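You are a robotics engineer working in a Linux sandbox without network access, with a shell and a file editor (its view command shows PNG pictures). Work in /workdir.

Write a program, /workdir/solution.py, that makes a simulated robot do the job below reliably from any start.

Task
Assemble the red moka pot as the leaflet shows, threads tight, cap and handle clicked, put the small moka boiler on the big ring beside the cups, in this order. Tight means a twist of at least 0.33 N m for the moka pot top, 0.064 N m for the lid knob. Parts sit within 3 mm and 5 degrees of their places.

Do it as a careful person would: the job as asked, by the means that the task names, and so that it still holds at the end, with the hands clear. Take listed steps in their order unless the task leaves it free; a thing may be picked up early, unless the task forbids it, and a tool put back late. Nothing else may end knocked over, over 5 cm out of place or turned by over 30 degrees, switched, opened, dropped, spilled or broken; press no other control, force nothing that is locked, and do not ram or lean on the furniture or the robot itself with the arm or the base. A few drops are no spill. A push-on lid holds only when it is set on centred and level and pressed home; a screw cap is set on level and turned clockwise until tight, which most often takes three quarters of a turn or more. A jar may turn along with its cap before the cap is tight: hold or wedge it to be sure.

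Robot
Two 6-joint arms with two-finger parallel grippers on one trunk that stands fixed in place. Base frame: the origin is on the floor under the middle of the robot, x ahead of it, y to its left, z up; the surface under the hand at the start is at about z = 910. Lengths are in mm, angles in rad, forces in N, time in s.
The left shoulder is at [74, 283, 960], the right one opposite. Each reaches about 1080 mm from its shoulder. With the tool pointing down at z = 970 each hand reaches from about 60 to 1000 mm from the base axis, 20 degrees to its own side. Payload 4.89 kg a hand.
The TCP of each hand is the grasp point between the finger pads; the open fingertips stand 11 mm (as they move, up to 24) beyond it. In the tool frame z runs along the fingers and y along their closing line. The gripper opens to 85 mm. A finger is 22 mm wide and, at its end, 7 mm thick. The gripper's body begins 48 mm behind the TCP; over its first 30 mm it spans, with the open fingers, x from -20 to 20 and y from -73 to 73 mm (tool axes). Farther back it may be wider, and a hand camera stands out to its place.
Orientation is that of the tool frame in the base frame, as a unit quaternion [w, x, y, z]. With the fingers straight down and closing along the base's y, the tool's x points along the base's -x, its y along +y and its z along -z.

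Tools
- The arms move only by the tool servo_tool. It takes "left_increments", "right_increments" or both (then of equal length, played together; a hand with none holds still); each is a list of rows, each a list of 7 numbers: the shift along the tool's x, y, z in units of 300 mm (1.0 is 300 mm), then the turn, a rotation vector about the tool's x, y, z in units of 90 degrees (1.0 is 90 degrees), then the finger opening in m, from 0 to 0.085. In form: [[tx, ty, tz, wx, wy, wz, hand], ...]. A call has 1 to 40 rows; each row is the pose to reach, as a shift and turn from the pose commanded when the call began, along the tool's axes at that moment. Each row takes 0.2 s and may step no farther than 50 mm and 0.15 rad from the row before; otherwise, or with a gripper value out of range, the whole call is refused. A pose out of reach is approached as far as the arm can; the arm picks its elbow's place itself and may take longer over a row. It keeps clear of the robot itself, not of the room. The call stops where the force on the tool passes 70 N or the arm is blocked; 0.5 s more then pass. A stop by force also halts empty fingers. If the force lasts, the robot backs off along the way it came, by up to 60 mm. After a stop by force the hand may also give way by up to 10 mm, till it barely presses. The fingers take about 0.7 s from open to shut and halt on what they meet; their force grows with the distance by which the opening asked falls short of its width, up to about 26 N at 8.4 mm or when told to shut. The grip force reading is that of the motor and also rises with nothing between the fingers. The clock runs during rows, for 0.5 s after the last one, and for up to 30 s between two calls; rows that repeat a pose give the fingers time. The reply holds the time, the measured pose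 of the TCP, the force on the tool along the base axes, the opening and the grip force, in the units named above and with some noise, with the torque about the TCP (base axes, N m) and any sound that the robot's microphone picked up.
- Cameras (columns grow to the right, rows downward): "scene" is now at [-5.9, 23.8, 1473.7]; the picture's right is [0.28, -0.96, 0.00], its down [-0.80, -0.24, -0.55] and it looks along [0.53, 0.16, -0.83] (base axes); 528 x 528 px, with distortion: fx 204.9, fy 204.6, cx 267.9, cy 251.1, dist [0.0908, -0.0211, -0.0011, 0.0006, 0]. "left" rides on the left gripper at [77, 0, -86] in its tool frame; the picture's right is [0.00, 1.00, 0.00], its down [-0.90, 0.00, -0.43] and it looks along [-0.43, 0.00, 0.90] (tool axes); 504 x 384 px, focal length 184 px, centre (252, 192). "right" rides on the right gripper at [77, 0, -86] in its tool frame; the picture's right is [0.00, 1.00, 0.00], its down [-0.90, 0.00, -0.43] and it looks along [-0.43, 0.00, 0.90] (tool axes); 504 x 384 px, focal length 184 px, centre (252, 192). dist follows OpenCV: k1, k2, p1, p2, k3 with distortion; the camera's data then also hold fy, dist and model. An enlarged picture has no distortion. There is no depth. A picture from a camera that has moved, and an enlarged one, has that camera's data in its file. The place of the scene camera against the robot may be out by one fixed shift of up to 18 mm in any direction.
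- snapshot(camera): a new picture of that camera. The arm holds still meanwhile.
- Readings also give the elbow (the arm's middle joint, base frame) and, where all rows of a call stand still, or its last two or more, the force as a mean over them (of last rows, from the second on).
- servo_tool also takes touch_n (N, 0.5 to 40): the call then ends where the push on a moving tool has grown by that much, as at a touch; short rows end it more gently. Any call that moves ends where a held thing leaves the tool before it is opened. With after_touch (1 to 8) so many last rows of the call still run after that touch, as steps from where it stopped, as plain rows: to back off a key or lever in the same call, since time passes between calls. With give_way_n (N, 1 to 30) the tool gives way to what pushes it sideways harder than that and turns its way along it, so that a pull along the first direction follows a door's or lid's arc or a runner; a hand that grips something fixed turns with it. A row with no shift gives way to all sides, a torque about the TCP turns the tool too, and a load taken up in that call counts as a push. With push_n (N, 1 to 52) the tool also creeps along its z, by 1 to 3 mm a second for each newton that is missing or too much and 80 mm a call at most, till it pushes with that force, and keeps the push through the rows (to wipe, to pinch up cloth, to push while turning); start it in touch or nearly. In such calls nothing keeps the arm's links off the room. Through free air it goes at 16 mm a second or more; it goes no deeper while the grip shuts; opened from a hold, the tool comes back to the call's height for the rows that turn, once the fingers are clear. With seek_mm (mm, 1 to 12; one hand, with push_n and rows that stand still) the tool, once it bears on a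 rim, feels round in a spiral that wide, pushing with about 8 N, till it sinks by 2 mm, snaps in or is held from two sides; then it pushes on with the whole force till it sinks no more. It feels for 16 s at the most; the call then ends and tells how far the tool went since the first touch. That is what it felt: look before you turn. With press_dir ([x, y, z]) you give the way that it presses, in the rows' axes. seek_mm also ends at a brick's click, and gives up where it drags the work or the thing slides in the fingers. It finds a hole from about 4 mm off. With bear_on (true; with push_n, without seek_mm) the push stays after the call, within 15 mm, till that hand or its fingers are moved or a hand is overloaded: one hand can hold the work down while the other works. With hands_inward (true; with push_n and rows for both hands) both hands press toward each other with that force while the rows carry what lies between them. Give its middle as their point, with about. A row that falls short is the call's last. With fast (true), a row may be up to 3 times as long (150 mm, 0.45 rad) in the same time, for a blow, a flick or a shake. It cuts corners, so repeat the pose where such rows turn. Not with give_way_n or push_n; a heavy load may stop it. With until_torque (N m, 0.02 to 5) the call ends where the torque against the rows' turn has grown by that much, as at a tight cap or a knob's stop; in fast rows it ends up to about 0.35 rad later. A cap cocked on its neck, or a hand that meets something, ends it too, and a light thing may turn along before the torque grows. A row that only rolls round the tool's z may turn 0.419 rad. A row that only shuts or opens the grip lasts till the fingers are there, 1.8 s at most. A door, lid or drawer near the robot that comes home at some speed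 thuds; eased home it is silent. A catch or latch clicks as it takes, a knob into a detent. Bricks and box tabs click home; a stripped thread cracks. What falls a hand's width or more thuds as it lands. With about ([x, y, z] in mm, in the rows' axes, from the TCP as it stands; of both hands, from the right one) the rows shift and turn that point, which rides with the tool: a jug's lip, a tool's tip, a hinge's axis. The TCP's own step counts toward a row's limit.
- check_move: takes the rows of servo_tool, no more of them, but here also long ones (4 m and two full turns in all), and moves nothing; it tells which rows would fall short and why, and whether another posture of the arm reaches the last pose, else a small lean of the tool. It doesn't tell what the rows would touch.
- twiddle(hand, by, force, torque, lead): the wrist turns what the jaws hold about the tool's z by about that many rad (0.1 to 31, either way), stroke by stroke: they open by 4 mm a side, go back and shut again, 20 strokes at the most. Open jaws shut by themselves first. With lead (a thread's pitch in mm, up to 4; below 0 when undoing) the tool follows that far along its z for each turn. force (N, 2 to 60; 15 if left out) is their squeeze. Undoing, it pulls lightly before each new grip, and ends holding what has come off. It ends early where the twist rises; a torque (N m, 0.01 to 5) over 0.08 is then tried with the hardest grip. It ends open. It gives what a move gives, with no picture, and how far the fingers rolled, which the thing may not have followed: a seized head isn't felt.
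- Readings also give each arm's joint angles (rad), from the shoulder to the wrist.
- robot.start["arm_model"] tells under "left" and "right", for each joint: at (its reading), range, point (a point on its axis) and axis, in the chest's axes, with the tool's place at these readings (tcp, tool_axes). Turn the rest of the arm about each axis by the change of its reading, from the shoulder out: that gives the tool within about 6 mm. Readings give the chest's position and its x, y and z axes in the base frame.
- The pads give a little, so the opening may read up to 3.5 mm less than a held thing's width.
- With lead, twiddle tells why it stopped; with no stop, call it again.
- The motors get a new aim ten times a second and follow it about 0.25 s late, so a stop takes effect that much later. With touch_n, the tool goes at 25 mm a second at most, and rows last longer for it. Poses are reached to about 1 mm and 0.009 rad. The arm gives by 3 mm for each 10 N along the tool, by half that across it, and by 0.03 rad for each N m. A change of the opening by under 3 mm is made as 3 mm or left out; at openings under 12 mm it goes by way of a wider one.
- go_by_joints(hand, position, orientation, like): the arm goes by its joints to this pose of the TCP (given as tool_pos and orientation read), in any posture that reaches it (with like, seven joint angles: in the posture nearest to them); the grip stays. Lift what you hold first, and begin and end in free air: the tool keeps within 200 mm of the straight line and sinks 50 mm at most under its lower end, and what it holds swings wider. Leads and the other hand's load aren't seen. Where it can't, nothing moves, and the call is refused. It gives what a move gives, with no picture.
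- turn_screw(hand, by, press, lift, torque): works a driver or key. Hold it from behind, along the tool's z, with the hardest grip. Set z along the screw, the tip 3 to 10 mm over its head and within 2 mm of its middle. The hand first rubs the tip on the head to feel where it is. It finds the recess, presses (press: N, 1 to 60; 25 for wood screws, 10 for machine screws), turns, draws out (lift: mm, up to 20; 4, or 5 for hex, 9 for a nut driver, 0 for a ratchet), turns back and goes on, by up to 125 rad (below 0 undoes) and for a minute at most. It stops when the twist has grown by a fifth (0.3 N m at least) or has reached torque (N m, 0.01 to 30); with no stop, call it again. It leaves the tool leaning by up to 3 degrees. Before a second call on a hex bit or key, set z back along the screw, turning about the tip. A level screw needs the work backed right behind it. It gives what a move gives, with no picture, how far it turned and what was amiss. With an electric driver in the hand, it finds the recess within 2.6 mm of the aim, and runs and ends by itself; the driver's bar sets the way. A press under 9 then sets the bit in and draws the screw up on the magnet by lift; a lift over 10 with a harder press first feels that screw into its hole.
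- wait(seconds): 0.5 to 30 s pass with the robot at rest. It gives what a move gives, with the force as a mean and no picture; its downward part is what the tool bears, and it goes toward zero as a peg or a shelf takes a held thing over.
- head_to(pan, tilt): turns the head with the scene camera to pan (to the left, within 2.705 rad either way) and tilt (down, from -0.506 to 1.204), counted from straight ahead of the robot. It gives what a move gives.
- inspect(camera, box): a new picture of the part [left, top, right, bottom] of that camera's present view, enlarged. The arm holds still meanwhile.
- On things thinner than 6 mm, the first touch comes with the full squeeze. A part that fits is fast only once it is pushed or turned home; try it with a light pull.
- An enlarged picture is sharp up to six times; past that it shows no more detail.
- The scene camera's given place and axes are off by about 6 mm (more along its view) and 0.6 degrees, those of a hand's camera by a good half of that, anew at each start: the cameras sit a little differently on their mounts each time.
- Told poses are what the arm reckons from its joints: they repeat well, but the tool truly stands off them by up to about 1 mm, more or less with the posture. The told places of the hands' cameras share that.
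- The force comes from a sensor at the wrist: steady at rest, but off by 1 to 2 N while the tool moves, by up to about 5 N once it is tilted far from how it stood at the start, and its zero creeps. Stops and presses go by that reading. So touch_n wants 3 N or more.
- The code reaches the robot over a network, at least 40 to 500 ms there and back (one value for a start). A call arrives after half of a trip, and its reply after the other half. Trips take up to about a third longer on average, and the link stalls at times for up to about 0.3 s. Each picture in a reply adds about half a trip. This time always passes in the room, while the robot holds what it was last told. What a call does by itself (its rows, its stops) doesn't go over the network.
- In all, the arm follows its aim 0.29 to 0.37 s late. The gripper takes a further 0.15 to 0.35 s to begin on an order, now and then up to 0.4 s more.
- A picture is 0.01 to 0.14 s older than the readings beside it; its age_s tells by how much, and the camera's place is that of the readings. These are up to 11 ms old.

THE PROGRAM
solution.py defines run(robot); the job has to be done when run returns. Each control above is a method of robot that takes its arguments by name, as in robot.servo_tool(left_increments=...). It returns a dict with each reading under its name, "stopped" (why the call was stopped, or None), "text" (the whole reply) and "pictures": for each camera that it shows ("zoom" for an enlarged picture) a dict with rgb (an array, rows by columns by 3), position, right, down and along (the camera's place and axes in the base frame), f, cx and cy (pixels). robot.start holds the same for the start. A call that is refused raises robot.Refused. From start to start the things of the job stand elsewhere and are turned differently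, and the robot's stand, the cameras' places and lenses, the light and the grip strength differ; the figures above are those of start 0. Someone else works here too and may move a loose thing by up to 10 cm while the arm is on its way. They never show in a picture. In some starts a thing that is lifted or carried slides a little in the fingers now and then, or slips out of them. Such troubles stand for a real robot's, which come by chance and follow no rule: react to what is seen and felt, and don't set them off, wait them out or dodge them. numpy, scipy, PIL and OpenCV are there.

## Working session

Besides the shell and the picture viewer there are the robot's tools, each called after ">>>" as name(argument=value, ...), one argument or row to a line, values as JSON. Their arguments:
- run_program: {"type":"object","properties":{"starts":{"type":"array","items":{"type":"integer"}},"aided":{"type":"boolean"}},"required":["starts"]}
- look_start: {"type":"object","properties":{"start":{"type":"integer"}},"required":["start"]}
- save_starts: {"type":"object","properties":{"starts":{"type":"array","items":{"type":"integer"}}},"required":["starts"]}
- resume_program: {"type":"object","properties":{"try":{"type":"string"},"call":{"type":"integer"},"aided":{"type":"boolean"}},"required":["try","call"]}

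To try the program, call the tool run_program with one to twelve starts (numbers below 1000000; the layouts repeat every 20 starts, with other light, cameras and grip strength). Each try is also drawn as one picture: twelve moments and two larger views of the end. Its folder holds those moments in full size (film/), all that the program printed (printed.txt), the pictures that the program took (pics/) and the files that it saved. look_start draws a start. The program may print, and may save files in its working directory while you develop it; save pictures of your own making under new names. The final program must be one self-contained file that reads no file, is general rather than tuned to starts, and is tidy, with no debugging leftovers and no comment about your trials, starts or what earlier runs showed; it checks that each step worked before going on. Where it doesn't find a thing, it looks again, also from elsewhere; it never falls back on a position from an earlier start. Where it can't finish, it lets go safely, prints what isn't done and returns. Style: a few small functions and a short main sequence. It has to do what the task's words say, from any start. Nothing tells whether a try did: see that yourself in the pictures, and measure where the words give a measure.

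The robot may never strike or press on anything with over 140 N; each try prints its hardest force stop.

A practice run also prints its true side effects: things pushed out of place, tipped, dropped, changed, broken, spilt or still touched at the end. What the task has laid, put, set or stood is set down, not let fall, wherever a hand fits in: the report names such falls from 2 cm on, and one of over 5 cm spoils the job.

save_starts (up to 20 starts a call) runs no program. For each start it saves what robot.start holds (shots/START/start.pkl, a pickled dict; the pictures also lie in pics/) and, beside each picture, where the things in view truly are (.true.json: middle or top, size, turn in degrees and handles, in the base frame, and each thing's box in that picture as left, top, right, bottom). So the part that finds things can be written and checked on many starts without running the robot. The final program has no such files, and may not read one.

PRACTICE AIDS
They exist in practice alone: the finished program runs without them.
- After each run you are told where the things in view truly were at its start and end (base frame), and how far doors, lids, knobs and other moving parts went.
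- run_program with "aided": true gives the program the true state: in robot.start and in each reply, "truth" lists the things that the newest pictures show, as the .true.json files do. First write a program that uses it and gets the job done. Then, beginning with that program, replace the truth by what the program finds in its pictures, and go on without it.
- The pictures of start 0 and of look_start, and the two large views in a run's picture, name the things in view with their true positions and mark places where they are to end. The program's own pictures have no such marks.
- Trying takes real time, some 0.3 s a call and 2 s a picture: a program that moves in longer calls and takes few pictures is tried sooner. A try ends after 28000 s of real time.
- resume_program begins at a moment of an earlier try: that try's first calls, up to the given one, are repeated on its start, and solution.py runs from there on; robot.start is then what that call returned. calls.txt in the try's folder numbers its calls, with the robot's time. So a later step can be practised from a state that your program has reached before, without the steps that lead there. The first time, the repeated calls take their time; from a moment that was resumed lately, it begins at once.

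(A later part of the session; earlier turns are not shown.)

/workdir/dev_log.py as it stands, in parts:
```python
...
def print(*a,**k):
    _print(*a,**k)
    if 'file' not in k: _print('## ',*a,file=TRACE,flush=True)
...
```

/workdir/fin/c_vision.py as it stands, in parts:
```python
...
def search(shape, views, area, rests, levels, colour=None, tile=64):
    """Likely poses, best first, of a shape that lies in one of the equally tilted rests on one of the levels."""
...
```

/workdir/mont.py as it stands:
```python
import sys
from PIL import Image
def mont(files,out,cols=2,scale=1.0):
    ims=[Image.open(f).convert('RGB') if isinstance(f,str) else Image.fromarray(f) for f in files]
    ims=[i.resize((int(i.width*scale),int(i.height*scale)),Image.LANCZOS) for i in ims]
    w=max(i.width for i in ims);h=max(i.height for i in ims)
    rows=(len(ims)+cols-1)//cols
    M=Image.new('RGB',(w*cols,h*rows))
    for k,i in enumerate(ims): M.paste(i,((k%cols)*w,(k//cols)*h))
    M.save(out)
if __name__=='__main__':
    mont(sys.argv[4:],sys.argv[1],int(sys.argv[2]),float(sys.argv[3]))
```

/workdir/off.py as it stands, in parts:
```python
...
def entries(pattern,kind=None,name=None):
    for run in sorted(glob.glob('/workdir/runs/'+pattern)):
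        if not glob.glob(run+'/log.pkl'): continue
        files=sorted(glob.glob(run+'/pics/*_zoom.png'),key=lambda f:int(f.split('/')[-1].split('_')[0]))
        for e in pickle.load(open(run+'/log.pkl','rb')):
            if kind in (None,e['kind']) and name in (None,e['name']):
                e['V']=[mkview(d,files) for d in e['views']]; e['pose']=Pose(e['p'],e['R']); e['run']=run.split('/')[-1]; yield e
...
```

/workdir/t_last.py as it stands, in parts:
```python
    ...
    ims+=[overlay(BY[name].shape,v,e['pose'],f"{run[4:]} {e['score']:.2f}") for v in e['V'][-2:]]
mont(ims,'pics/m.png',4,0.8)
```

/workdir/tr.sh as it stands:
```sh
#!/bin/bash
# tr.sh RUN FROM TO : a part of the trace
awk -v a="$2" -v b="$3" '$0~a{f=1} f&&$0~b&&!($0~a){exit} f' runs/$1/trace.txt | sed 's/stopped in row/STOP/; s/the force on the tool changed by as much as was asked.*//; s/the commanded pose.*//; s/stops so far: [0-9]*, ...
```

```bash
cd /workdir; sort -k2 -n /tmp/mem.txt | tail -1; pkill -f "free -m" ; W=170 ./tr.sh 045_start104 "> install knob" "XXX" | grep -v "genexpr" | grep -v "inspect" | head -90
```

```text
15:46:07 3177 807
  # > install knob real 1248 cpu 151
  # > measure_seat knob left real 1248 cpu 152
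525 912.9 l 2  [528.1, 101.6, 1132.9] F [1.1, -0.5, 1.2] T [0.04, 0.16, 0.02] g 75.1 0.1 J6 0.356 
527 915.4 l 6  [527.2, -53.2, 1132.6] F [1.6, -0.1, -0.6] T [-0.02, 0.25, 0.0] g 75.1 0.0 J6 0.588 
  # fit_anyhow pot 0.41 at [471.1  24.  909. ] d [-0.5 -0.4 -0.2] rot [0.2 0.2 0. ] tilt 0.2 yaw -179 true [471.0, 25.0] foot 910.0 tilt 0 yaw -150.0
  # fit_anyhow pot 0.42 at [471.3  23.9 909. ] d [ 0.1 -0.1 -0.1] rot [-0.  -0.1 -0.4] tilt 0.2 yaw -180 true [471.0, 25.0] foot 910.0 tilt 0 yaw -150.0
  # fit_anyhow pot 0.41 at [471.1  24.  909. ] d [-0.5 -0.4 -0.2] rot [0.2 0.2 0. ] tilt 0.2 yaw -179 true [471.0, 25.0] foot 910.0 tilt 0 yaw -150.0
  # fit_anyhow pot 0.42 at [471.3  23.9 909. ] d [ 0.1 -0.1 -0.1] rot [-0.  -0.1 -0.4] tilt 0.2 yaw -180 true [471.0, 25.0] foot 910.0 tilt 0 yaw -150.0
  # measure_seat lid 0.46 at [ 471.5   23.6 1030.5] d [ 0.2 -0.4  0. ] rot [0. 0. 0.] tilt 0.0 yaw -180 true [472.0, 23.0] foot 1031.0 tilt 0 yaw 140.0
  # > take knob  left  real 1268 cpu 167
529 933.8 l 11  [492.4, -149.9, 1026.7] F [1.1, 0.3, 0.8] T [-0.05, 0.16, 0.01] g 36.0 0.1 J6 -0.588 
531 937.2 l 10  [242.3, -41.1, 1123.5] F [0.5, -0.9, 0.4] T [0.12, 0.08, 0.0] g 36.0 0.0 J6 -0.407 
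  # fit_anyhow knob 0.58 at [375.3 -64.  909.4] d [0.  0.7 0.1] rot [ 1.6 -1.6  0. ] tilt 0.2 yaw -0 true [376.0, -64.0] foot 909.5 tilt 0 yaw -12.0
533 940.6 l 9  [375.0, -63.9, 995.2] F [0.8, 0.0, 1.3] T [-0.03, 0.11, 0.02] g 36.0 0.1 J6 -0.55 
  # locate knob 0.39 at [375.3 -64.  909.4] d [0. 0. 0.] rot [ 0. -0.  0.] tilt 0.2 yaw -0 true [395.0, 30.0] foot 910.5 tilt 0 yaw -26.0
##  Trouble: the knob is not where it was seen
535 942.9 l 4  [374.9, -63.9, 1040.0] F [1.4, -0.3, -1.3] T [0.01, 0.21, 0.0] g 36.0 0.1 J6 -0.55 
  # > install knob real 1285 cpu 167
  # > look_for knob real 1285 cpu 167
536 946.0 l 11  [455.1, -13.9, 1149.9] F [0.4, 0.1, -0.1] T [-0.03, 0.05, 0.0] g 36.0 0.1 J6 0.602 
538 948.1 l 4  [355.6, -14.5, 1149.7] F [1.1, -0.7, 0.0] T [0.09, 0.17, 0.0] g 36.0 0.1 J6 0.716 
540 950.3 l 4  [355.6, -113.2, 1149.7] F [1.0, -0.1, 0.0] T [-0.01, 0.16, 0.01] g 36.0 0.1 J6 0.843 
542 952.4 l 4  [455.0, -113.6, 1149.6] F [1.1, -0.5, 0.0] T [0.04, 0.16, 0.02] g 36.0 0.0 J6 0.73 
  # > see_on_counter knob   real 1293 cpu 168
  # candidates knob [(array([395.,  31., 908.]), 2), (array([ 307., -213.,  921.]), 89), (array([ 267., -203.,  927.]), 87), (array([305.,  41., 927.]), 78)] true [395.0,
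544 958.2 l 5  [446.0, -66.8, 1050.5] F [0.2, 0.0, 0.9] T [-0.03, 0.02, 0.02] g 36.0 0.1 J6 0.681 
546 960.1 l 3  [445.7, -66.6, 1096.5] F [0.2, -0.4, -0.2] T [0.02, 0.02, -0.01] g 36.0 0.1 J6 0.681 
547 962.8 l 9  [445.3, 129.3, 1050.6] F [1.1, -0.1, 0.7] T [-0.01, 0.15, 0.02] g 36.0 0.0 J6 0.363 
  # see_on_counter knob 0.57 at [394.7  30.5 909.3] d [-0.2 -0.9  1. ] rot [-1.7  1.1  0. ] tilt 0.1 yaw 0 true [395.0, 30.0] foot 909.5 tilt 0 yaw -26.0
  # > measure_seat knob left real 1319 cpu 173
549 967.5 l 5  [527.7, 100.6, 1132.6] F [-0.1, -0.3, 0.2] T [0.0, -0.02, -0.01] g 36.0 0.2 J6 0.358 
551 970.0 l 6  [527.8, -54.1, 1132.6] F [0.8, 0.2, 0.3] T [-0.06, 0.12, 0.0] g 36.0 0.0 J6 0.588 
  # fit_anyhow pot 0.42 at [471.2  24.  909.2] d [-0.1  0.1  0.3] rot [0. 0. 0.] tilt 0.2 yaw -180 true [471.0, 25.0] foot 910.0 tilt 0 yaw -150.0
  # fit_anyhow pot 0.42 at [471.2  24.  909.2] d [-0. -0. -0.] rot [-0.  0. -0.] tilt 0.2 yaw -180 true [471.0, 25.0] foot 910.0 tilt 0 yaw -150.0
  # fit_anyhow pot 0.42 at [471.1  23.9 909.2] d [-0.2 -0.   0.3] rot [-0.   0.1  0. ] tilt 0.2 yaw -180 true [471.0, 25.0] foot 910.0 tilt 0 yaw -150.0
  # fit_anyhow pot 0.42 at [471.1  23.9 909.2] d [ 0.  0. -0.] rot [ 0. -0. -0.] tilt 0.2 yaw -180 true [471.0, 25.0] foot 910.0 tilt 0 yaw -150.0
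  # measure_seat lid 0.46 at [ 471.4   23.6 1030.7] d [ 0.3 -0.4  0. ] rot [0. 0. 0.] tilt 0.0 yaw -180 true [472.0, 23.0] foot 1031.0 tilt 0 yaw 140.0
  # > take knob  left  real 1360 cpu 189
553 988.1 l 6  [386.9, -57.2, 1040.4] F [1.5, 0.5, 0.0] T [-0.08, 0.21, -0.01] g 36.0 0.0 J6 0.557 
555 989.9 l 2  [387.5, -57.3, 1073.2] F [0.5, 0.9, 0.4] T [-0.14, 0.11, -0.05] g 36.0 0.0 J6 0.557 
556 992.8 l 10  [427.9, 112.9, 1041.0] F [0.5, 0.2, 0.1] T [-0.06, 0.09, 0.01] g 36.0 0.0 J6 0.206 
  # fit_anyhow knob 0.57 at [394.8  30.5 909.1] d [ 0.1 -0.  -0.2] rot [-0.  0. -0.] tilt 0.1 yaw -28 true [395.0, 30.0] foot 909.5 tilt 0 yaw -26.0
558 994.8 l 2  [427.3, 113.2, 1069.0] F [0.7, 0.3, 0.0] T [-0.06, 0.12, -0.03] g 36.0 0.0 J6 0.206 
559 997.3 l 8  [370.6, 35.9, 988.7] F [0.0, -0.3, 1.2] T [0.04, 0.08, 0.05] g 36.0 0.1 J6 0.436 
  # locate knob 0.54 at [394.9  30.5 909.1] d [ 0.   0.1 -0.1] rot [ 0.1 -0.1 -0. ] tilt 0.0 yaw -28 true [395.0, 30.0] foot 909.5 tilt 0 yaw -26.0
561 999.1 l 2  [373.7, 35.0, 981.0] F [1.0, 0.7, 0.6] T [-0.12, 0.18, -0.01] g 36.0 0.0 J6 0.433 
562 1001.5 l 7 touch_n=4 [384.7, 32.9, 948.6] F [-0.6, -0.1, 1.2] T [-0.01, -0.02, 0.03] g 36.0 0.0 J6 0.421 
563 1003.2 l 4 touch_n=4 [387.6, 32.2, 941.2] F [0.0, 0.1, 0.9] T [-0.02, 0.05, 0.03] g 36.0 0.1 J6 0.419 
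564 1004.7 l 1  [387.6, 32.3, 941.1] F [0.0, -0.2, 0.6] T [0.01, 0.03, 0.04] g 23.5 24.1 J6 0.419 
565 1006.4 l 4  [387.5, 32.5, 956.2] F [0.8, -0.6, 0.4] T [0.08, 0.15, 0.01] g 23.5 24.5 J6 0.419 
  # check_hold knob 0.60 at [395.4  30.9 924.2] d [-0.6  0.2  0.2] rot [-0.1 -0.3 -0. ] tilt 0.3 yaw -28 true [395.0, 31.0] foot 925.5 tilt 0 yaw -26.0
  # check_hold knob 0.61 at [395.4  30.9 924.2] d [-0.6  0.2  0.2] rot [-0.2 -0.3 -0.2] tilt 0.3 yaw -28 true [395.0, 31.0] foot 925.5 tilt 0 yaw -26.0
  # > put_in left knob  real 1381 cpu 190
567 1008.6 l 4  [387.9, 32.5, 1081.4] F [1.1, -0.1, 0.2] T [0.0, 0.17, 0.0] g 23.5 24.7 J6 0.417 
568 1011.6 l 10  [464.2, 23.7, 1113.9] F [0.7, 0.5, -0.4] T [-0.09, 0.1, 0.0] g 23.5 24.1 J6 0.6 
  # check_hold knob 0.56 at [ 472.2   23.9 1081.9] d [-0.1 -0.  -0. ] rot [ 0.1  0.4 -0.1] tilt 0.3 yaw -15 true [472.0, 24.0] foot 1082.5 tilt 0 yaw -12.0
  # check_hold knob 0.56 at [ 472.2   23.9 1081.9] d [-0.1 -0.  -0. ] rot [ 0.   0.4 -0.5] tilt 0.3 yaw -14 true [472.0, 24.0] foot 1082.5 tilt 0 yaw -12.0
570 1013.4 l 2  [463.0, 23.5, 1108.6] F [0.8, -0.7, 1.6] T [0.07, 0.2, 0.04] g 23.5 24.0 J6 0.6 
571 1015.0 l 4 touch_n=4 [463.1, 23.7, 1092.5] F [0.2, -0.7, -0.2] T [0.08, 0.03, 0.06] g 23.5 24.2 J6 0.6 
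572 1016.1 l 1 touch_n=4 [463.1, 23.7, 1092.5] F [0.1, -0.4, -0.1] T [0.03, 0.04, 0.04] g 23.5 24.1 J6 0.6 
573 1017.5 l 2  [463.1, 23.7, 1092.5] F [0.4, -0.4, 0.0] T [0.03, 0.07, 0.04] g 23.5 24.2 J6 0.6 
574 1020.5 l 10 touch_n=4 [462.9, 23.3, 1075.6] F [0.2, -0.2, 2.3] T [-0.02, 0.1, 0.03] g 23.5 24.2 J6 0.592 STOP 10 (left hand): 
  # release knob foot [ 471.1   23.4 1043.6] tilt 0.1
575 1022.0 l 1  [462.9, 23.4, 1075.6] F [0.0, 0.0, 1.5] T [-0.04, 0.1, 0.03] g 30.3 0.1 J6 0.592 heard: thud, thud
576 1023.5 l 3  [453.2, 22.9, 1102.1] F [0.8, -0.6, -0.5] T [0.06, 0.1, 0.02] g 30.3 0.0 J6 0.606 
  # > see_on_pot knob real 1400 cpu 190
577 1024.8 l 2  [453.6, 23.0, 1108.3] F [0.4, -0.2, 0.9] T [0.01, 0.11, 0.02] g 30.3 0.1 J6 0.604 
578 1026.7 l 5  [528.1, -53.1, 1148.0] F [1.2, 0.4, -0.3] T [-0.09, 0.19, 0.0] g 30.3 0.1 J6 0.588 
580 1029.2 l 6  [527.6, 101.6, 1148.4] F [1.6, -1.2, 0.7] T [0.16, 0.2, 0.01] g 30.3 0.0 J6 0.36 
  # fit_on_pot knob 0.05 at [ 468.6   20.9 1041.7] d [-2.6 -3.1 -5. ] rot [7.8 2.7 0.2] tilt 8.3 yaw -180 true [701.0, -315.0] foot 912.5 tilt 78 yaw -23.0
##  Trouble: the knob does not sit right
  # > install knob real 1404 cpu 191
  # > look_for knob real 1404 cpu 191
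  # > see_on_pot knob real 1404 cpu 191
582 1031.2 l 2  [527.6, 101.5, 1148.4] F [1.3, -0.9, 0.4] T [0.12, 0.16, 0.01] g 30.3 0.0 J6 0.36 
584 1033.7 l 6  [528.2, -53.6, 1148.6] F [0.6, -0.3, -0.3] T [0.03, 0.1, 0.01] g 30.3 0.0 J6 0.59 
  # fit_on_pot knob 0.05 at [ 470.4   23.1 1043.2] d [-0.8 -0.9 -3.5] rot [12.4 -1.6 -0.1] tilt 12.6 yaw 180 true [701.0, -315.0] foot 912.5 tilt 78 yaw -23.0
  # fit_on_pot knob 0.08 at [ 491.8   19.5 1051.1] d [20.6 -4.4 -2.1] rot [-21.6 -17.6   0.1] tilt 27.8 yaw -176 true [701.0, -315.0] foot 912.5 tilt 78 yaw -23.0
  # fit_on_pot knob 0.08 at [ 466.2   14.1 1054.5] d [ -3.  -13.4   0.4] rot [-8.2 -9.5 -1.6] tilt 11.9 yaw 179 true [701.0, -315.0] foot 912.5 tilt 78 yaw -23.0
  # fit_on_pot knob 0.09 at [ 492.2   17.5 1054.4] d [18.9 -2.9  0.4] rot [-10.7  -8.9   1.8] tilt 36.8 yaw -173 true [701.0, -315.0] foot 912.5 tilt 78 yaw -23.0
  # fit_on_pot knob 0.07 at [ 458.2   40.2 1058.7] d [-8.8 16.2  4.7] rot [ 1.5  4.6 -0.6] tilt 27.5 yaw -180 true [701.0, -315.0] foot 912.5 tilt 78 yaw -23.0
  # fit_on_pot knob 0.11 at [ 467.7   16.4 1057.1] d [-7.5 -7.6  3. ] rot [16.7 12.9  7. ] tilt 20.3 yaw -178 true [701.0, -315.0] foot 912.5 tilt 78 yaw -23.0
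  # fit_on_pot knob 0.11 at [ 455.8   25.1 1046. ] d [-13.3   4.6  -8. ] rot [12.9 17.8 -9.5] tilt 31.1 yaw 173 true [701.0, -315.0] foot 912.5 tilt 78 yaw -23.0
  # fit_on_pot knob 0.10 at [ 467.7   15.7 1056.4] d [ -5.6 -11.8   2.4] rot [-4.5  2.6  0. ] tilt 17.7 yaw 179 true [701.0, -315.0] foot 912.5 tilt 78 yaw -23.0
586 1036.4 l 2  [528.0, -53.6, 1132.7] F [0.7, -0.4, 0.2] T [0.01, 0.11, 0.0] g 30.3 0.0 J6 0.59 
588 1038.9 l 6  [527.1, 100.6, 1132.9] F [1.0, -1.1, -0.8] T [0.13, 0.12, 0.0] g 30.3 0.0 J6 0.36 
  # fit_anyhow pot 0.06 at [425.2  34.1 917.9] d [-46.   10.1   8.7] rot [ 5.2 24.6  0.1] tilt 25.3 yaw -179 true [446.0, 27.0] foot 910.0 tilt 0 yaw -149.0
  # fit_anyhow pot 0.43 at [446.6  26.  909.1] d [-24.5   2.   -0.1] rot [ 0.  -0.3 -0. ] tilt 0.3 yaw -180 true [446.0, 27.0] foot 910.0 tilt 0 yaw -149.0
  # fit_anyhow pot 0.29 at [446.5  25.6 909.1] d [-0.2 -0.3 -0. ] rot [-0.2  0.1  1.1] tilt 0.1 yaw 20 true [446.0, 27.0] foot 910.0 tilt 0 yaw -149.0
590 1053.2 l 3  [550.5, 73.0, 1149.4] F [0.3, -0.5, 0.0] T [0.05, 0.05, 0.0] g 30.3 0.1 J6 0.391 
```

```bash
cd /workdir && export OMP_NUM_THREADS=1 && python3 - <<'EOF'
from off import *
ims=[]
for e in entries('045_start104'):
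    if 556<=e['call']<=582 and e['name']=='knob' and e['kind'] in('locate','check_hold','fit_anyhow','fit_on_pot'):
        v=e['V'][-1]
        if not ims or not np.array_equal(last,v.rgb):
            im=v.rgb.copy(); cv2.putText(im,f"{e['call']} {e['kind']}",(5,22),0,.7,(255,255,0),2); ims.append(im); last=v.rgb
mont(ims,'pics/m.png',3,0.8)
EOF
sed -n 560,577p runs/045_start104/calls.txt | cut -c1-120; ls runs/045_start104/film
```

```text
560 997.6 s inspect
561 999.1 s servo_tool
562 1001.5 s servo_tool
563 1003.2 s servo_tool
564 1004.7 s servo_tool
565 1006.4 s servo_tool
566 1006.6 s inspect
567 1008.6 s servo_tool
568 1011.6 s servo_tool
569 1011.8 s inspect
570 1013.4 s servo_tool
571 1015.0 s servo_tool
572 1016.1 s servo_tool
573 1017.5 s servo_tool
574 1020.5 s servo_tool
575 1022.0 s servo_tool
576 1023.5 s servo_tool
577 1024.8 s servo_tool
00_0s.png
01_57s.png
02_136s.png
03_228s.png
04_355s.png
05_548s.png
06_759s.png
07_988s.png
08_1236s.png
09_1519s.png
10_1877s.png
11_2212s.png
```

View /workdir/pics/m.png

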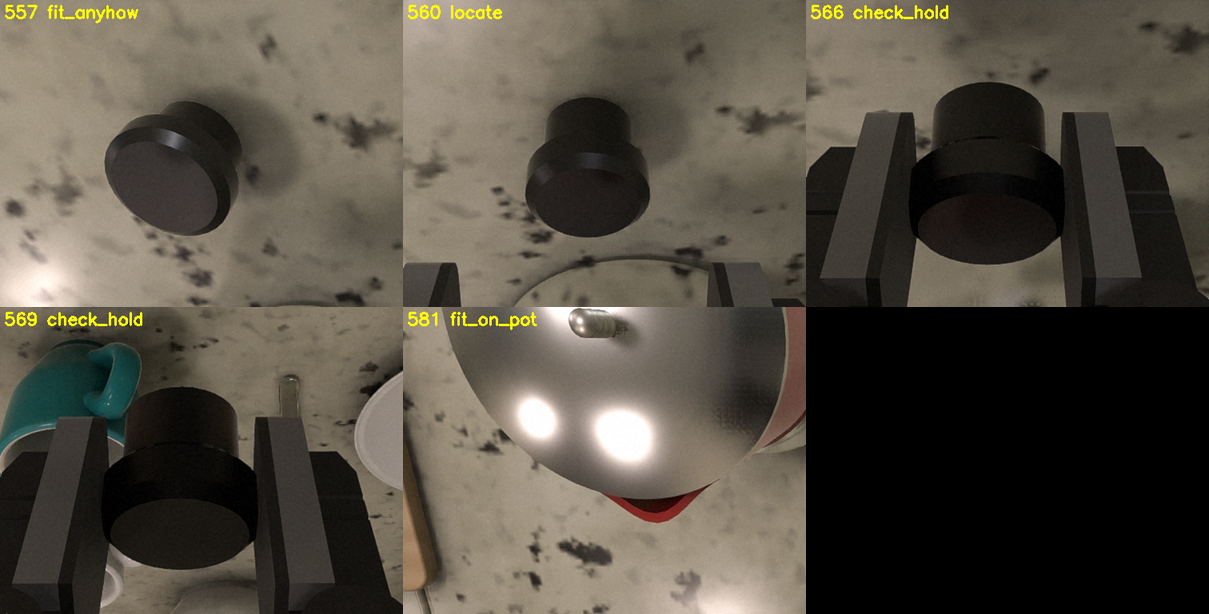

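```bash
cd /workdir && python3 - <<'EOF'
import re,glob,collections,numpy as np
D=collections.defaultdict(list)
SEAT={'funnel':8,'sieve':40,'coffee pad':43,'gasket':57.5,'filter disc':60.5,'top':47,'cap':102,'handle':106.3,'lid':121.5,'knob':136}
for f in sorted(glob.glob('runs/04[0135]_*/trace.txt')):
    seat=None; input_=False
    for l in open(f):
        m=re.search(r'# measure_seat (.+?) 0\.\d+ at \[(.*?)\]',l)
        if m: z=float(m[2].split()[2]); seat=z-SEAT.get(m[1],0)
        if '# >' in l: inp='put_in' in l
        m=re.search(r'# release (.+?) foot \[(.*?)\]',l)
        if m and inp and seat: D[m[1]].append(float(m[2].split()[2])-seat-SEAT[m[1]])
for k,v in D.items(): v=np.sort(v); print(k,len(v),v[:4].round(1),np.median(v).round(1),v[-3:].round(1))
EOF
W=200 ./tr.sh 045_start109 "> put_in.*handle" "> click" | grep -v "genexpr" | grep -v inspect | head -60
```

```text
funnel 32 [-0.2  0.2  0.2  0.4] 1.1 [2.2 3.3 4.5]
sieve 32 [5.9 6.8 7.3 7.5] 8.4 [9.2 9.6 9.6]
coffee pad 32 [8.  8.3 8.4 8.5] 9.4 [10.6 10.8 11.4]
gasket 32 [-1.  -0.6 -0.5 -0.5] 0.0 [0.8 1.  1.1]
filter disc 32 [0.3 0.4 0.5 0.6] 1.6 [2.7 2.8 3.5]
top 32 [4.2 4.5 4.5 4.6] 5.3 [6.  6.3 6.3]
cap 30 [1.3 1.8 1.9 1.9] 2.2 [2.5 2.5 2.7]
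handle 29 [-0.3  0.1  0.1  0.2] 0.6 [1.5 1.6 1.6]
lid 29 [-1.  -0.6  0.   0.3] 1.9 [3.1 3.1 3.3]
knob 30 [-1.6  1.   1.3  1.4] 1.7 [2.2 2.3 2.5]
  # > put_in left handle  real 858 cpu 83
394 627.2 l 28  [564.4, 157.3, 1078.2] F [-0.7, 0.9, 0.5] T [-0.15, -0.1, 0.01] g 16.1 32.7 J6 -2.868 
  # check_hold handle 0.53 at [ 572.3  157.6 1051.2] d [ 0.6 -1.5  1.3] rot [ 0.5  0.5 -0.4] tilt 1.0 yaw -179 true [562.0, 157.0] foot 1008.5 tilt 2 yaw -179.0
  # check_hold handle 0.53 at [ 572.2  157.6 1051.2] d [ 0.6 -1.5  1.4] rot [-0.4  0.5 -1.1] tilt 0.6 yaw -178 true [562.0, 157.0] foot 1008.5 tilt 2 yaw -179.0
396 628.8 l 2  [564.0, 156.1, 1075.0] F [-0.1, 1.0, 1.2] T [-0.14, -0.01, 0.0] g 16.1 32.8 J6 -2.882 
397 630.5 l 4 touch_n=4 [564.0, 156.2, 1063.4] F [-1.1, 1.0, 1.7] T [-0.13, -0.1, 0.02] g 16.1 33.2 J6 -2.882 STOP 4 (left hand): 
##  Trouble: the handle lands on something
398 631.9 l 3  [564.2, 156.0, 1093.5] F [-0.5, 1.2, -0.1] T [-0.18, -0.08, 0.0] g 16.1 33.1 J6 -2.882 
  # > install handle real 872 cpu 83
  # > measure_seat handle left real 872 cpu 83
399 633.1 l 2  [564.2, 156.0, 1115.6] F [-0.3, 1.2, -0.1] T [-0.18, -0.05, 0.0] g 16.1 33.1 J6 -2.882 
400 634.5 l 3  [537.7, 155.2, 1120.2] F [0.5, 0.6, 0.7] T [-0.09, 0.08, 0.0] g 16.1 33.2 J6 -2.866 
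402 636.9 l 7  [537.2, 78.7, 1103.9] F [-0.2, 0.8, 0.4] T [-0.12, -0.03, 0.01] g 16.1 32.5 J6 -2.733 
  # fit_anyhow pot 0.51 at [612.5 157.2 909.5] d [ 0.1  0.5 -0.1] rot [ 0.5 -0.2  0. ] tilt 0.6 yaw -180 true [613.0, 157.0] foot 910.0 tilt 0 yaw 117.0
  # fit_anyhow pot 0.52 at [612.1 156.9 909.5] d [-0.4 -0.3 -0. ] rot [-0.1  0.2  0.8] tilt 0.4 yaw -179 true [613.0, 157.0] foot 910.0 tilt 0 yaw 117.0
  # measure_seat top 0.53 at [611.9 156.1 956.5] d [-0.2 -0.8  0. ] rot [ 0.  -0.  -0.1] tilt 0.0 yaw -179 true [607.0, 155.0] foot 956.5 tilt 0 yaw -179.0
  # > put_in left handle  real 881 cpu 84
404 641.3 l 10  [563.8, 155.6, 1079.7] F [-0.6, 1.1, 0.8] T [-0.16, -0.1, 0.02] g 16.1 33.2 J6 -2.875 
  # check_hold handle 0.49 at [ 571.   155.3 1052.6] d [-0.5  0.3  0. ] rot [ 0.1 -0.1  0.2] tilt 0.4 yaw -179 true [561.0, 155.0] foot 1010.5 tilt 1 yaw -179.0
  # check_hold handle 0.49 at [ 571.   155.3 1052.6] d [-0.5  0.3  0. ] rot [ 0.1 -0.1  0.2] tilt 0.3 yaw -179 true [561.0, 155.0] foot 1010.5 tilt 1 yaw -179.0
406 642.8 l 2  [564.2, 156.1, 1074.9] F [-0.9, 1.2, 1.5] T [-0.16, -0.13, 0.02] g 16.1 33.2 J6 -2.871 
407 644.5 l 4 touch_n=4 [564.5, 156.0, 1063.6] F [-1.1, 0.9, 1.7] T [-0.12, -0.1, 0.02] g 16.1 33.0 J6 -2.871 STOP 4 (left hand): 
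##  Trouble: the handle lands on something
408 645.9 l 3  [564.2, 156.1, 1093.6] F [-0.5, -0.5, 0.3] T [0.07, -0.09, 0.01] g 16.1 32.8 J6 -2.871 
  # > install handle real 892 cpu 85
  # > measure_seat handle left real 892 cpu 85
409 647.1 l 2  [564.4, 156.3, 1115.8] F [-0.2, 0.7, -0.3] T [-0.13, -0.04, 0.01] g 16.1 32.5 J6 -2.871 
410 649.3 l 7  [537.6, 76.9, 1103.6] F [-1.0, 0.7, 0.3] T [-0.11, -0.15, 0.01] g 16.1 32.9 J6 -2.717 
412 652.6 l 11  [478.2, 229.3, 1102.1] F [-1.1, -0.2, 0.2] T [0.03, -0.17, 0.01] g 16.1 33.1 J6 -2.979 
  # fit_anyhow pot 0.44 at [612.1 156.5 909.5] d [-0.  -0.5 -0. ] rot [-0.2 -0.  -0. ] tilt 0.3 yaw -179 true [613.0, 157.0] foot 910.0 tilt 0 yaw 117.0
  # fit_anyhow pot 0.44 at [612.1 156.3 909.5] d [-0.  -0.1  0. ] rot [-0.1  0.  -0.6] tilt 0.2 yaw -179 true [613.0, 157.0] foot 910.0 tilt 0 yaw 117.0
  # fit_anyhow pot 0.44 at [612.  156.5 909.5] d [-0.1 -0.5 -0. ] rot [-0.2 -0.  -0. ] tilt 0.3 yaw -179 true [613.0, 157.0] foot 910.0 tilt 0 yaw 117.0
  # fit_anyhow pot 0.44 at [612.1 156.4 909.5] d [ 0.1 -0.   0. ] rot [-0.  -0.  -0.6] tilt 0.3 yaw -179 true [613.0, 157.0] foot 910.0 tilt 0 yaw 117.0
  # measure_seat top 0.50 at [611.8 155.9 956.5] d [-0.3 -0.4  0. ] rot [-0.   0.   0.1] tilt 0.0 yaw -179 true [607.0, 155.0] foot 956.5 tilt 0 yaw -179.0
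  # > put_in left handle  real 907 cpu 90
414 661.2 l 12  [564.3, 155.4, 1079.7] F [-0.1, 0.9, 1.5] T [-0.14, -0.01, 0.01] g 16.1 33.1 J6 -2.876 
  # check_hold handle 0.54 at [ 572.   155.3 1053.1] d [ 0.4 -0.3 -0.4] rot [-0.9  0.9 -1.1] tilt 1.3 yaw -178 true [561.0, 155.0] foot 1010.5 tilt 2 yaw -179.0
  # check_hold handle 0.51 at [ 572.   155.2 1053.1] d [ 0.4 -0.2 -0.5] rot [-0.7  0.9 -0.7] tilt 1.2 yaw -179 true [561.0, 155.0] foot 1010.5 tilt 2 yaw -179.0
416 662.9 l 2  [563.7, 155.0, 1074.2] F [0.2, 0.5, 0.4] T [-0.07, 0.02, 0.0] g 16.1 32.9 J6 -2.89 
417 664.5 l 4 touch_n=4 [563.8, 155.0, 1058.4] F [-1.1, 0.7, 0.5] T [-0.11, -0.16, 0.01] g 16.1 32.5 J6 -2.89 
418 665.4 l 1 touch_n=4 [564.0, 155.0, 1058.3] F [-1.2, 0.6, 0.7] T [-0.08, -0.17, 0.02] g 16.1 33.1 J6 -2.89 
419 666.6 l 2  [564.0, 155.0, 1058.3] F [-1.2, 0.7, 0.8] T [-0.1, -0.18, 0.03] g 16.1 32.4 J6 -2.89 
420 668.0 l 10 touch_n=4 [563.6, 154.9, 1055.1] F [-1.2, 0.8, 1.2] T [-0.11, -0.1, 0.02] g 16.1 32.1 J6 -2.89 STOP 4 (left hand): 
421 669.2 l 2  [564.4, 155.1, 1061.5] F [-0.6, 0.4, 0.3] T [-0.07, -0.09, 0.0] g 16.1 32.6 J6 -2.892 
422 670.3 l 2  [565.2, 156.4, 1058.4] F [-1.9, -0.1, 0.7] T [-0.02, -0.12, 0.01] g 16.1 32.9 J6 -2.894 
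423 671.7 l 10 touch_n=4 [564.7, 156.3, 1055.7] F [-0.7, 0.4, 1.4] T [-0.07, -0.04, 0.01] g 16.1 32.3 J6 -2.894 STOP 4 (left hand): 
424 672.9 l 2  [564.8, 156.5, 1062.1] F [-1.0, 0.2, 0.8] T [-0.04, -0.14, 0.02] g 16.1 32.8 J6 -2.894 
425 674.1 l 2  [563.1, 154.8, 1057.9] F [-0.5, 0.7, 1.0] T [-0.11, -0.08, 0.0] g 16.1 32.7 J6 -2.897 
426 676.9 l 10 touch_n=4 [562.8, 154.7, 1043.2] F [-0.3, -0.3, 2.3] T [0.04, -0.07, 0.03] g 16.1 32.6 J6 -2.897 STOP 10 (left hand): 
  # release handle foot [ 570.1  154.8 1016.5] tilt 0.3
427 678.2 l 1  [563.8, 155.0, 1043.4] F [-0.5, 0.4, 1.0] T [-0.05, -0.07, 0.02] g 23.5 0.1 J6 -2.897 
428 679.6 l 3  [562.9, 154.7, 1070.4] F [-1.1, 0.3, 0.9] T [-0.05, -0.17, 0.0] g 23.5 0.0 J6 -2.897 
  # > see_on_pot handle real 944 cpu 90
429 680.8 l 2  [562.9, 154.9, 1079.1] F [-1.2, 0.9, -0.1] T [-0.14, -0.18, 0.0] g 23.5 0.1 J6 -2.897 
430 686.4 l 24  [625.8, 78.4, 1114.2] F [-0.9, 0.4, 0.8] T [-0.07, -0.14, 0.01] g 23.5 0.0 J6 0.337 
432 688.6 l 6  [627.2, 233.0, 1114.7] F [-0.4, 0.7, 0.8] T [-0.1, -0.07, 0.01] g 23.5 0.0 J6 0.089 
  # fit_on_pot handle 0.40 at [ 571.9  156.  1017. ] d [0.3 0.1 0.4] rot [ 0.1 -0.4 -1. ] tilt 0.5 yaw 180 true [560.0, 155.0] foot 973.5 tilt 0 yaw 180.0
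```

```bash
cd /workdir && grep -B14 -A3 "Trouble" runs/045_start106/trace.txt | grep -v inspect | cut -c1-190; echo; grep -B6 -A1 "Trouble" runs/045_start105/trace.txt | grep -v inspect| cut -c1-190; echo; W=190 ./tr.sh 045_start108 "> take pot" XXX | grep -v inspect | grep "#" ; grep -B6 -A1 "Trouble" runs/045_start111/trace.txt | grep -v inspect| cut -c1-190
```

```text
  # > take funnel  left  real 387 cpu 61
57 122.9 l 4  [620.3, 237.4, 1031.0] F [-0.2, -0.3, 0.3] T [0.02, -0.03, -0.01] g 66.3 0.0 J6 0.084 
59 125.3 l 6  [620.0, 391.6, 1030.7] F [-0.1, -0.8, -0.3] T [0.11, -0.02, 0.0] g 66.3 0.1 J6 -0.192 
  # fit_anyhow funnel 0.58 at [563.7 314.5 919.3] d [0.2 0.2 0.5] rot [ 0.1 -0.4  0. ] tilt 0.4 yaw 0 true [563.0, 314.0] foot 918.0 tilt 0 yaw 90.0
61 128.3 l 4  [562.9, 314.4, 1037.7] F [0.2, -0.1, -0.3] T [0.02, 0.06, -0.01] g 66.3 0.1 J6 -0.058 
  # locate funnel 0.57 at [563.7 314.5 919.3] d [-0.  0. -0.] rot [0. 0. 0.] tilt 0.4 yaw 0 true [563.0, 314.0] foot 918.0 tilt 0 yaw 90.0
63 130.2 l 2  [563.0, 314.6, 1029.7] F [-0.3, -0.4, 0.1] T [0.04, -0.04, 0.0] g 66.3 0.1 J6 -0.059 
64 132.5 l 7 touch_n=4 [563.2, 314.5, 995.9] F [0.2, -0.6, 0.3] T [0.09, 0.03, 0.0] g 66.3 0.0 J6 -0.059 
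65 134.4 l 5 touch_n=4 [563.4, 314.4, 987.9] F [0.3, 0.0, 0.7] T [-0.01, 0.05, 0.01] g 66.3 0.2 J6 -0.058 
66 135.9 l 1  [563.4, 314.4, 987.9] F [0.3, 0.0, 0.4] T [-0.02, 0.05, 0.01] g 44.4 0.1 J6 -0.058 
67 137.9 l 1  [563.4, 314.4, 987.9] F [0.5, -0.5, 0.2] T [0.05, 0.08, 0.01] g 66.3 0.0 J6 -0.058 
##  Trouble: the fingers do not close on the thing as they should
68 139.8 l 5  [562.8, 314.3, 1032.6] F [0.0, -0.4, 0.1] T [0.05, 0.0, -0.03] g 66.3 0.1 J6 -0.058 
  # > install funnel real 404 cpu 63
  # > measure_seat funnel left real 408 cpu 64

  # <genexpr> sieve 0.14 at [396.7 121.1 920.7] d [ 0.5  1.6 -4.8] rot [-2.4 -6.2 -8.6] tilt 79.4 yaw 55 true [401.0, 115.0] foot 909.5 tilt 0 yaw 29.0
  # <genexpr> sieve 0.32 at [399.8 113.7 927.2] d [-0.2 -0.   0.4] rot [-1.4 -0.5 -0.1] tilt 177.5 yaw -0 true [401.0, 115.0] foot 909.5 tilt 0 yaw 29.0
92 165.2 l 30  [385.5, 123.6, 1010.9] F [0.0, -0.2, -0.1] T [0.01, 0.01, 0.01] g 55.6 0.0 J6 -2.149 
93 167.8 l 9  [400.4, 114.3, 991.1] F [0.5, 0.0, 0.6] T [0.01, 0.09, 0.0] g 55.6 0.0 J6 -2.972 
  # locate sieve 0.20 at [400.4 114.3 909.6] d [-0.6  0.6  2.3] rot [-1.4  2.1 -0. ] tilt 2.4 yaw -0 true [489.0, 99.0] foot 909.5 tilt 0 yaw 29.0
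##  Trouble: the sieve is not where it was seen
95 169.6 l 4  [399.0, 115.4, 1036.2] F [0.0, 0.0, 0.0] T [0.01, 0.01, -0.02] g 55.6 0.1 J6 -2.972 

  # > take pot  right  real 1185 cpu 111
  # fit_anyhow pot 0.30 at [499.4 -25.6 908.4] d [-1.6 -0.9 -0.1] rot [-0.6 -0.  -0. ] tilt 0.6 yaw -180 true [503.0, -25.0] foot 910.0 tilt 0 yaw 128.0
  # fit_anyhow pot 0.42 at [498.3 -25.5 908.5] d [-1.1  0.1  0.2] rot [ 0.1  0.4 -0.1] tilt 0.5 yaw 151 true [503.0, -25.0] foot 910.0 tilt 0 yaw 128.0
  # fit_anyhow pot 0.29 at [499.2 -25.6 908.4] d [-1.7 -1.  -0.1] rot [-0.6  0.  -0. ] tilt 0.6 yaw -180 true [503.0, -25.0] foot 910.0 tilt 0 yaw 128.0
  # fit_anyhow pot 0.42 at [498.3 -25.5 908.5] d [-0.9  0.2  0.2] rot [ 0.1  0.4 -0.1] tilt 0.5 yaw 151 true [503.0, -25.0] foot 910.0 tilt 0 yaw 128.0
  # <genexpr> pot 0.42 at [498.3 -25.5 908.5] d [-0.1 -0.1 -0. ] rot [-0.  0. -0.] tilt 0.5 yaw 151 true [503.0, -25.0] foot 910.0 tilt 0 yaw 128.0
  # <genexpr> pot 0.42 at [498.3 -25.5 908.5] d [-0. -0.  0.] rot [-0.  0. -0.] tilt 0.5 yaw 151 true [503.0, -25.0] foot 910.0 tilt 0 yaw 128.0
  # locate pot 0.41 at [498.5 -25.5 908.5] d [ 0.3 -0.  -0. ] rot [-0.1 -0.1  0. ] tilt 0.6 yaw 151 true [503.0, -25.0] foot 910.0 tilt 0 yaw 128.0
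  # locate pot 0.41 at [498.6 -25.4 908.5] d [0.  0.1 0. ] rot [ 0.  -0.   0.1] tilt 0.5 yaw 151 true [503.0, -25.0] foot 910.0 tilt 0 yaw 128.0
  # check_hold pot 0.39 at [499.2 -25.9 915.4] d [-0.7  0.1 -0.4] rot [ 0.1 -0.2  0.6] tilt 0.7 yaw 151 true [503.0, -25.0] foot 917.0 tilt 0 yaw 128.0
  # check_hold pot 0.39 at [499.2 -25.9 915.4] d [-0.7  0.1 -0.4] rot [ 0.1 -0.2  0.6] tilt 0.7 yaw 151 true [503.0, -25.0] foot 917.0 tilt 0 yaw 128.0
  # > set_down right  real 1251 cpu 135
  # check_hold pot 0.40 at [ 792.3 -293.4  920.1] d [-0.2  0.4  0.3] rot [-0.1 -0.3 -0.2] tilt 0.2 yaw 150 true [797.0, -294.0] foot 922.0 tilt 0 yaw 127.0
  # check_hold pot 0.40 at [ 792.3 -293.4  920.1] d [-0.2  0.4  0.3] rot [-0.1 -0.3 -0.2] tilt 0.2 yaw 150 true [797.0, -294.0] foot 922.0 tilt 0 yaw 127.0
  # release pot foot [ 792.5 -294.4  910.6] tilt 0.2
  # fit_anyhow pot 0.40 at [ 792.8 -294.4  910.4] d [ 0.3  0.  -0.2] rot [ 0.2 -0.1  0. ] tilt 0.2 yaw 150 true [797.0, -295.0] foot 912.0 tilt 0 yaw 127.0
  # fit_anyhow pot 0.40 at [ 792.8 -294.5  910.4] d [-0.  -0.1  0. ] rot [-0.1  0.  -0.4] tilt 0.2 yaw 150 true [797.0, -295.0] foot 912.0 tilt 0 yaw 127.0
  # fit_anyhow pot 0.40 at [ 792.8 -294.4  910.4] d [ 0.3  0.  -0.2] rot [ 0.2 -0.1  0. ] tilt 0.2 yaw 150 true [797.0, -295.0] foot 912.0 tilt 0 yaw 127.0
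  # fit_anyhow pot 0.40 at [ 792.8 -294.5  910.4] d [-0.  -0.1  0. ] rot [-0.   0.  -0.5] tilt 0.2 yaw 150 true [797.0, -295.0] foot 912.0 tilt 0 yaw 127.0
  # <genexpr> pot 0.40 at [ 792.8 -294.5  910.4] d [ 0.2  0.1 -0.1] rot [ 0.  -0.1  0. ] tilt 0.2 yaw 150 true [797.0, -295.0] foot 912.0 tilt 0 yaw 127.0
  # <genexpr> pot 0.40 at [ 792.8 -294.5  910.4] d [-0. -0.  0.] rot [-0.  0. -0.] tilt 0.2 yaw 150 true [797.0, -295.0] foot 912.0 tilt 0 yaw 127.0
##  The moka pot is assembled and stands on the ring.
##  real 1331 cpu 152
  # check_hold funnel 0.63 at [440.5 429.7 924.3] d [-0.9  0.   0.4] rot [ 0.  -0.4 -0.1] tilt 0.3 yaw 0 true [440.0, 430.0] foot 925.0 tilt 0 yaw -101.0
  # check_hold funnel 0.63 at [440.5 429.7 924.3] d [-0.9  0.   0.4] rot [ 0.  -0.4 -0.1] tilt 0.4 yaw 0 true [440.0, 430.0] foot 925.0 tilt 0 yaw -101.0
  # > put_in left funnel  real 320 cpu 53
69 126.9 l 2  [440.4, 430.0, 1021.4] F [-0.6, 0.0, -0.5] T [0.0, -0.07, -0.02] g 53.3 35.7 J6 -0.387 
70 129.2 l 27  [471.0, 300.3, 1026.6] F [-0.7, 0.0, 0.7] T [0.0, -0.1, 0.0] g 44.3 0.1 J6 -0.035 stopped in row 9 (left hand): the held thing left the tool; the commanded pose is now the mea
##  slip funnel [472. 301. 958.] REAL
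##  Trouble: the thing has slipped out of the fingers
71 130.7 l 4  [471.1, 300.1, 1071.7] F [-0.4, 0.2, 0.2] T [-0.02, -0.05, -0.01] g 44.3 0.1 J6 -0.037 
--
  # fit_anyhow funnel 0.06 at [321.1 300.5 961.3] d [-3.6 -4.3 11.7] rot [-0.7 12.9  3. ] tilt 95.3 yaw 94 true [427.0, 128.0] foot 905.0 tilt 68 yaw 173.0
  # fit_anyhow funnel 0.08 at [326.9 300.3 969.6] d [ 2.2 -4.6 20.1] rot [ 1.2 27.1 -2.3] tilt 109.5 yaw 88 true [427.0, 128.0] foot 905.0 tilt 68 yaw 173.0
  # <genexpr> funnel 0.06 at [372.8 296.  918.5] d [0.6 0.3 0.1] rot [ 0.3 -0.5  0. ] tilt 3.9 yaw 0 true [427.0, 128.0] foot 905.0 tilt 68 yaw 173.0
  # <genexpr> funnel 0.19 at [363.7 307.9 910.7] d [ 0.2 -3.2 -0.2] rot [ 0.2 -0.7  0.2] tilt 46.4 yaw -89 true [427.0, 128.0] foot 905.0 tilt 68 yaw 173.0
  # <genexpr> funnel 0.11 at [392.  330.3 930.1] d [-0.1 -0.2 -0.2] rot [0.  0.  0.1] tilt 72.7 yaw -94 true [427.0, 128.0] foot 905.0 tilt 68 yaw 173.0
  # <genexpr> funnel 0.11 at [319.  337.  962.2] d [-1.6  1.7 -1.7] rot [-7.4 -2.7 -1.7] tilt 157.6 yaw 1 true [427.0, 128.0] foot 905.0 tilt 68 yaw 173.0
##  Trouble: the funnel is not where it was seen
108 194.6 l 5  [535.4, 414.8, 1036.0] F [-1.9, -1.1, -0.4] T [0.09, -0.1, -0.11] g 66.3 0.0 J6 -0.117 
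```

```bash
cd /workdir && W=220 ./tr.sh 045_start105 "> put_in.*cap" "> install handle" | grep -v inspect | cut -c1-210; grep -h "heard" runs/045_*/trace.txt | grep -o "heard:.*" | sort | uniq -c
```

```text
  # > put_in left cap  real 851 cpu 95
372 591.5 l 3  [365.2, -71.0, 1019.9] F [0.4, -0.6, 0.0] T [0.1, 0.06, 0.01] g 19.6 24.8 J6 1.641 
373 595.1 l 14  [411.0, 4.7, 1079.4] F [0.1, -0.3, 0.4] T [0.05, 0.05, 0.01] g 19.6 25.0 J6 0.663 
  # check_hold cap 0.59 at [ 417.2    3.1 1048. ] d [-0.  -0.1 -0.4] rot [ 0.2 -0.1 -0.1] tilt 0.1 yaw -45 true [417.0, 5.0] foot 1049.0 tilt 0 yaw 157.0
  # check_hold cap 0.59 at [ 417.1    3.1 1048. ] d [-0.  -0.1 -0.4] rot [ 0.2 -0.1 -0.1] tilt 0.1 yaw -45 true [417.0, 5.0] foot 1049.0 tilt 0 yaw 157.0
375 596.5 l 2  [411.0, 4.7, 1074.3] F [0.1, 0.0, 0.0] T [0.01, 0.03, 0.01] g 19.6 24.6 J6 0.663 
376 598.1 l 4 touch_n=4 [411.0, 4.8, 1058.3] F [-0.1, -0.1, 0.2] T [0.02, 0.01, 0.0] g 19.6 24.7 J6 0.663 
377 599.0 l 1 touch_n=4 [411.0, 4.8, 1058.4] F [0.1, 0.2, 0.3] T [-0.02, 0.05, 0.0] g 19.6 25.0 J6 0.663 
378 600.2 l 2  [411.0, 4.8, 1058.4] F [0.1, 0.2, 0.2] T [-0.03, 0.05, 0.0] g 19.6 24.9 J6 0.663 
379 602.7 l 10 touch_n=4 [411.4, 4.5, 1044.0] F [-0.1, -0.1, 1.1] T [0.03, 0.0, 0.02] g 19.6 24.5 J6 0.663 STOP 10 (left hand): 
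  # release cap foot [ 417.6    2.9 1012.6] tilt 0.1
380 604.5 l 1  [411.4, 4.5, 1044.0] F [-0.1, -0.4, 0.1] T [0.06, 0.01, 0.01] g 26.4 0.1 J6 0.663 heard: snap
381 605.9 l 3  [407.5, 4.3, 1066.6] F [0.4, -0.1, -0.3] T [0.02, 0.07, 0.0] g 26.4 0.0 J6 0.667 
  # > see_on_pot cap real 866 cpu 95
382 607.1 l 2  [407.4, 4.4, 1079.9] F [0.4, -0.5, 0.2] T [0.07, 0.08, 0.01] g 26.4 0.0 J6 0.667 
383 608.9 l 5  [473.8, 80.8, 1109.6] F [-0.1, -0.4, 0.0] T [0.05, 0.0, 0.01] g 26.4 0.0 J6 0.428 
385 610.9 l 6  [472.5, -74.8, 1109.9] F [0.1, -0.2, 0.0] T [0.02, 0.04, 0.01] g 26.4 0.0 J6 0.661 
  # fit_on_pot cap 0.45 at [ 416.6    3.  1013.6] d [ 0.3 -0.1  1.9] rot [-0.5 -0.2 -0. ] tilt 0.6 yaw -180 true [417.0, 5.0] foot 1014.0 tilt 0 yaw 157.0
  # > click left cap real 870 cpu 95
387 613.2 l 6  [416.6, 3.2, 1078.4] F [0.4, -0.4, -0.2] T [0.06, 0.07, 0.0] g 0.0 23.4 J6 0.611 
388 614.4 l 2  [416.6, 3.0, 1060.5] F [-0.2, 0.0, 0.6] T [-0.01, -0.03, 0.01] g 0.0 23.4 J6 0.611 
389 616.3 l 7 touch_n=4 [416.6, 3.3, 1053.3] F [0.4, 0.0, 1.3] T [0.0, 0.06, 0.01] g 0.0 23.1 J6 0.611 STOP 7 (left hand): 
390 617.9 l 4 push_n=16 [416.6, 3.1, 1053.1] F [-0.8, 1.3, 16.2] T [0.05, 0.18, 0.01] g 0.0 22.4 J6 0.611 
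391 619.2 l 3  [416.7, 3.1, 1053.3] F [0.1, 0.4, 3.2] T [0.0, 0.05, 0.01] g 0.0 22.2 J6 0.611 
392 620.4 l 2  [416.6, 2.9, 1082.0] F [0.6, 0.0, 0.2] T [-0.01, 0.09, 0.0] g 0.0 23.4 J6 0.611 
  # > see_on_pot cap real 881 cpu 95
393 622.0 l 4  [472.9, -74.4, 1108.8] F [0.2, 0.4, -0.2] T [-0.06, 0.05, 0.0] g 0.0 23.4 J6 0.667 
395 624.1 l 6  [472.6, 81.3, 1108.7] F [0.0, -0.3, 0.2] T [0.04, 0.01, 0.01] g 0.0 23.3 J6 0.435 
  # fit_on_pot cap 0.52 at [ 416.9    2.8 1013.2] d [ 0.5 -0.4  1.5] rot [-0.3  0.3  0. ] tilt 0.4 yaw -180 true [417.0, 5.0] foot 1014.0 tilt 0 yaw 157.0
     24 heard: snap
      1 heard: thud, thud
```

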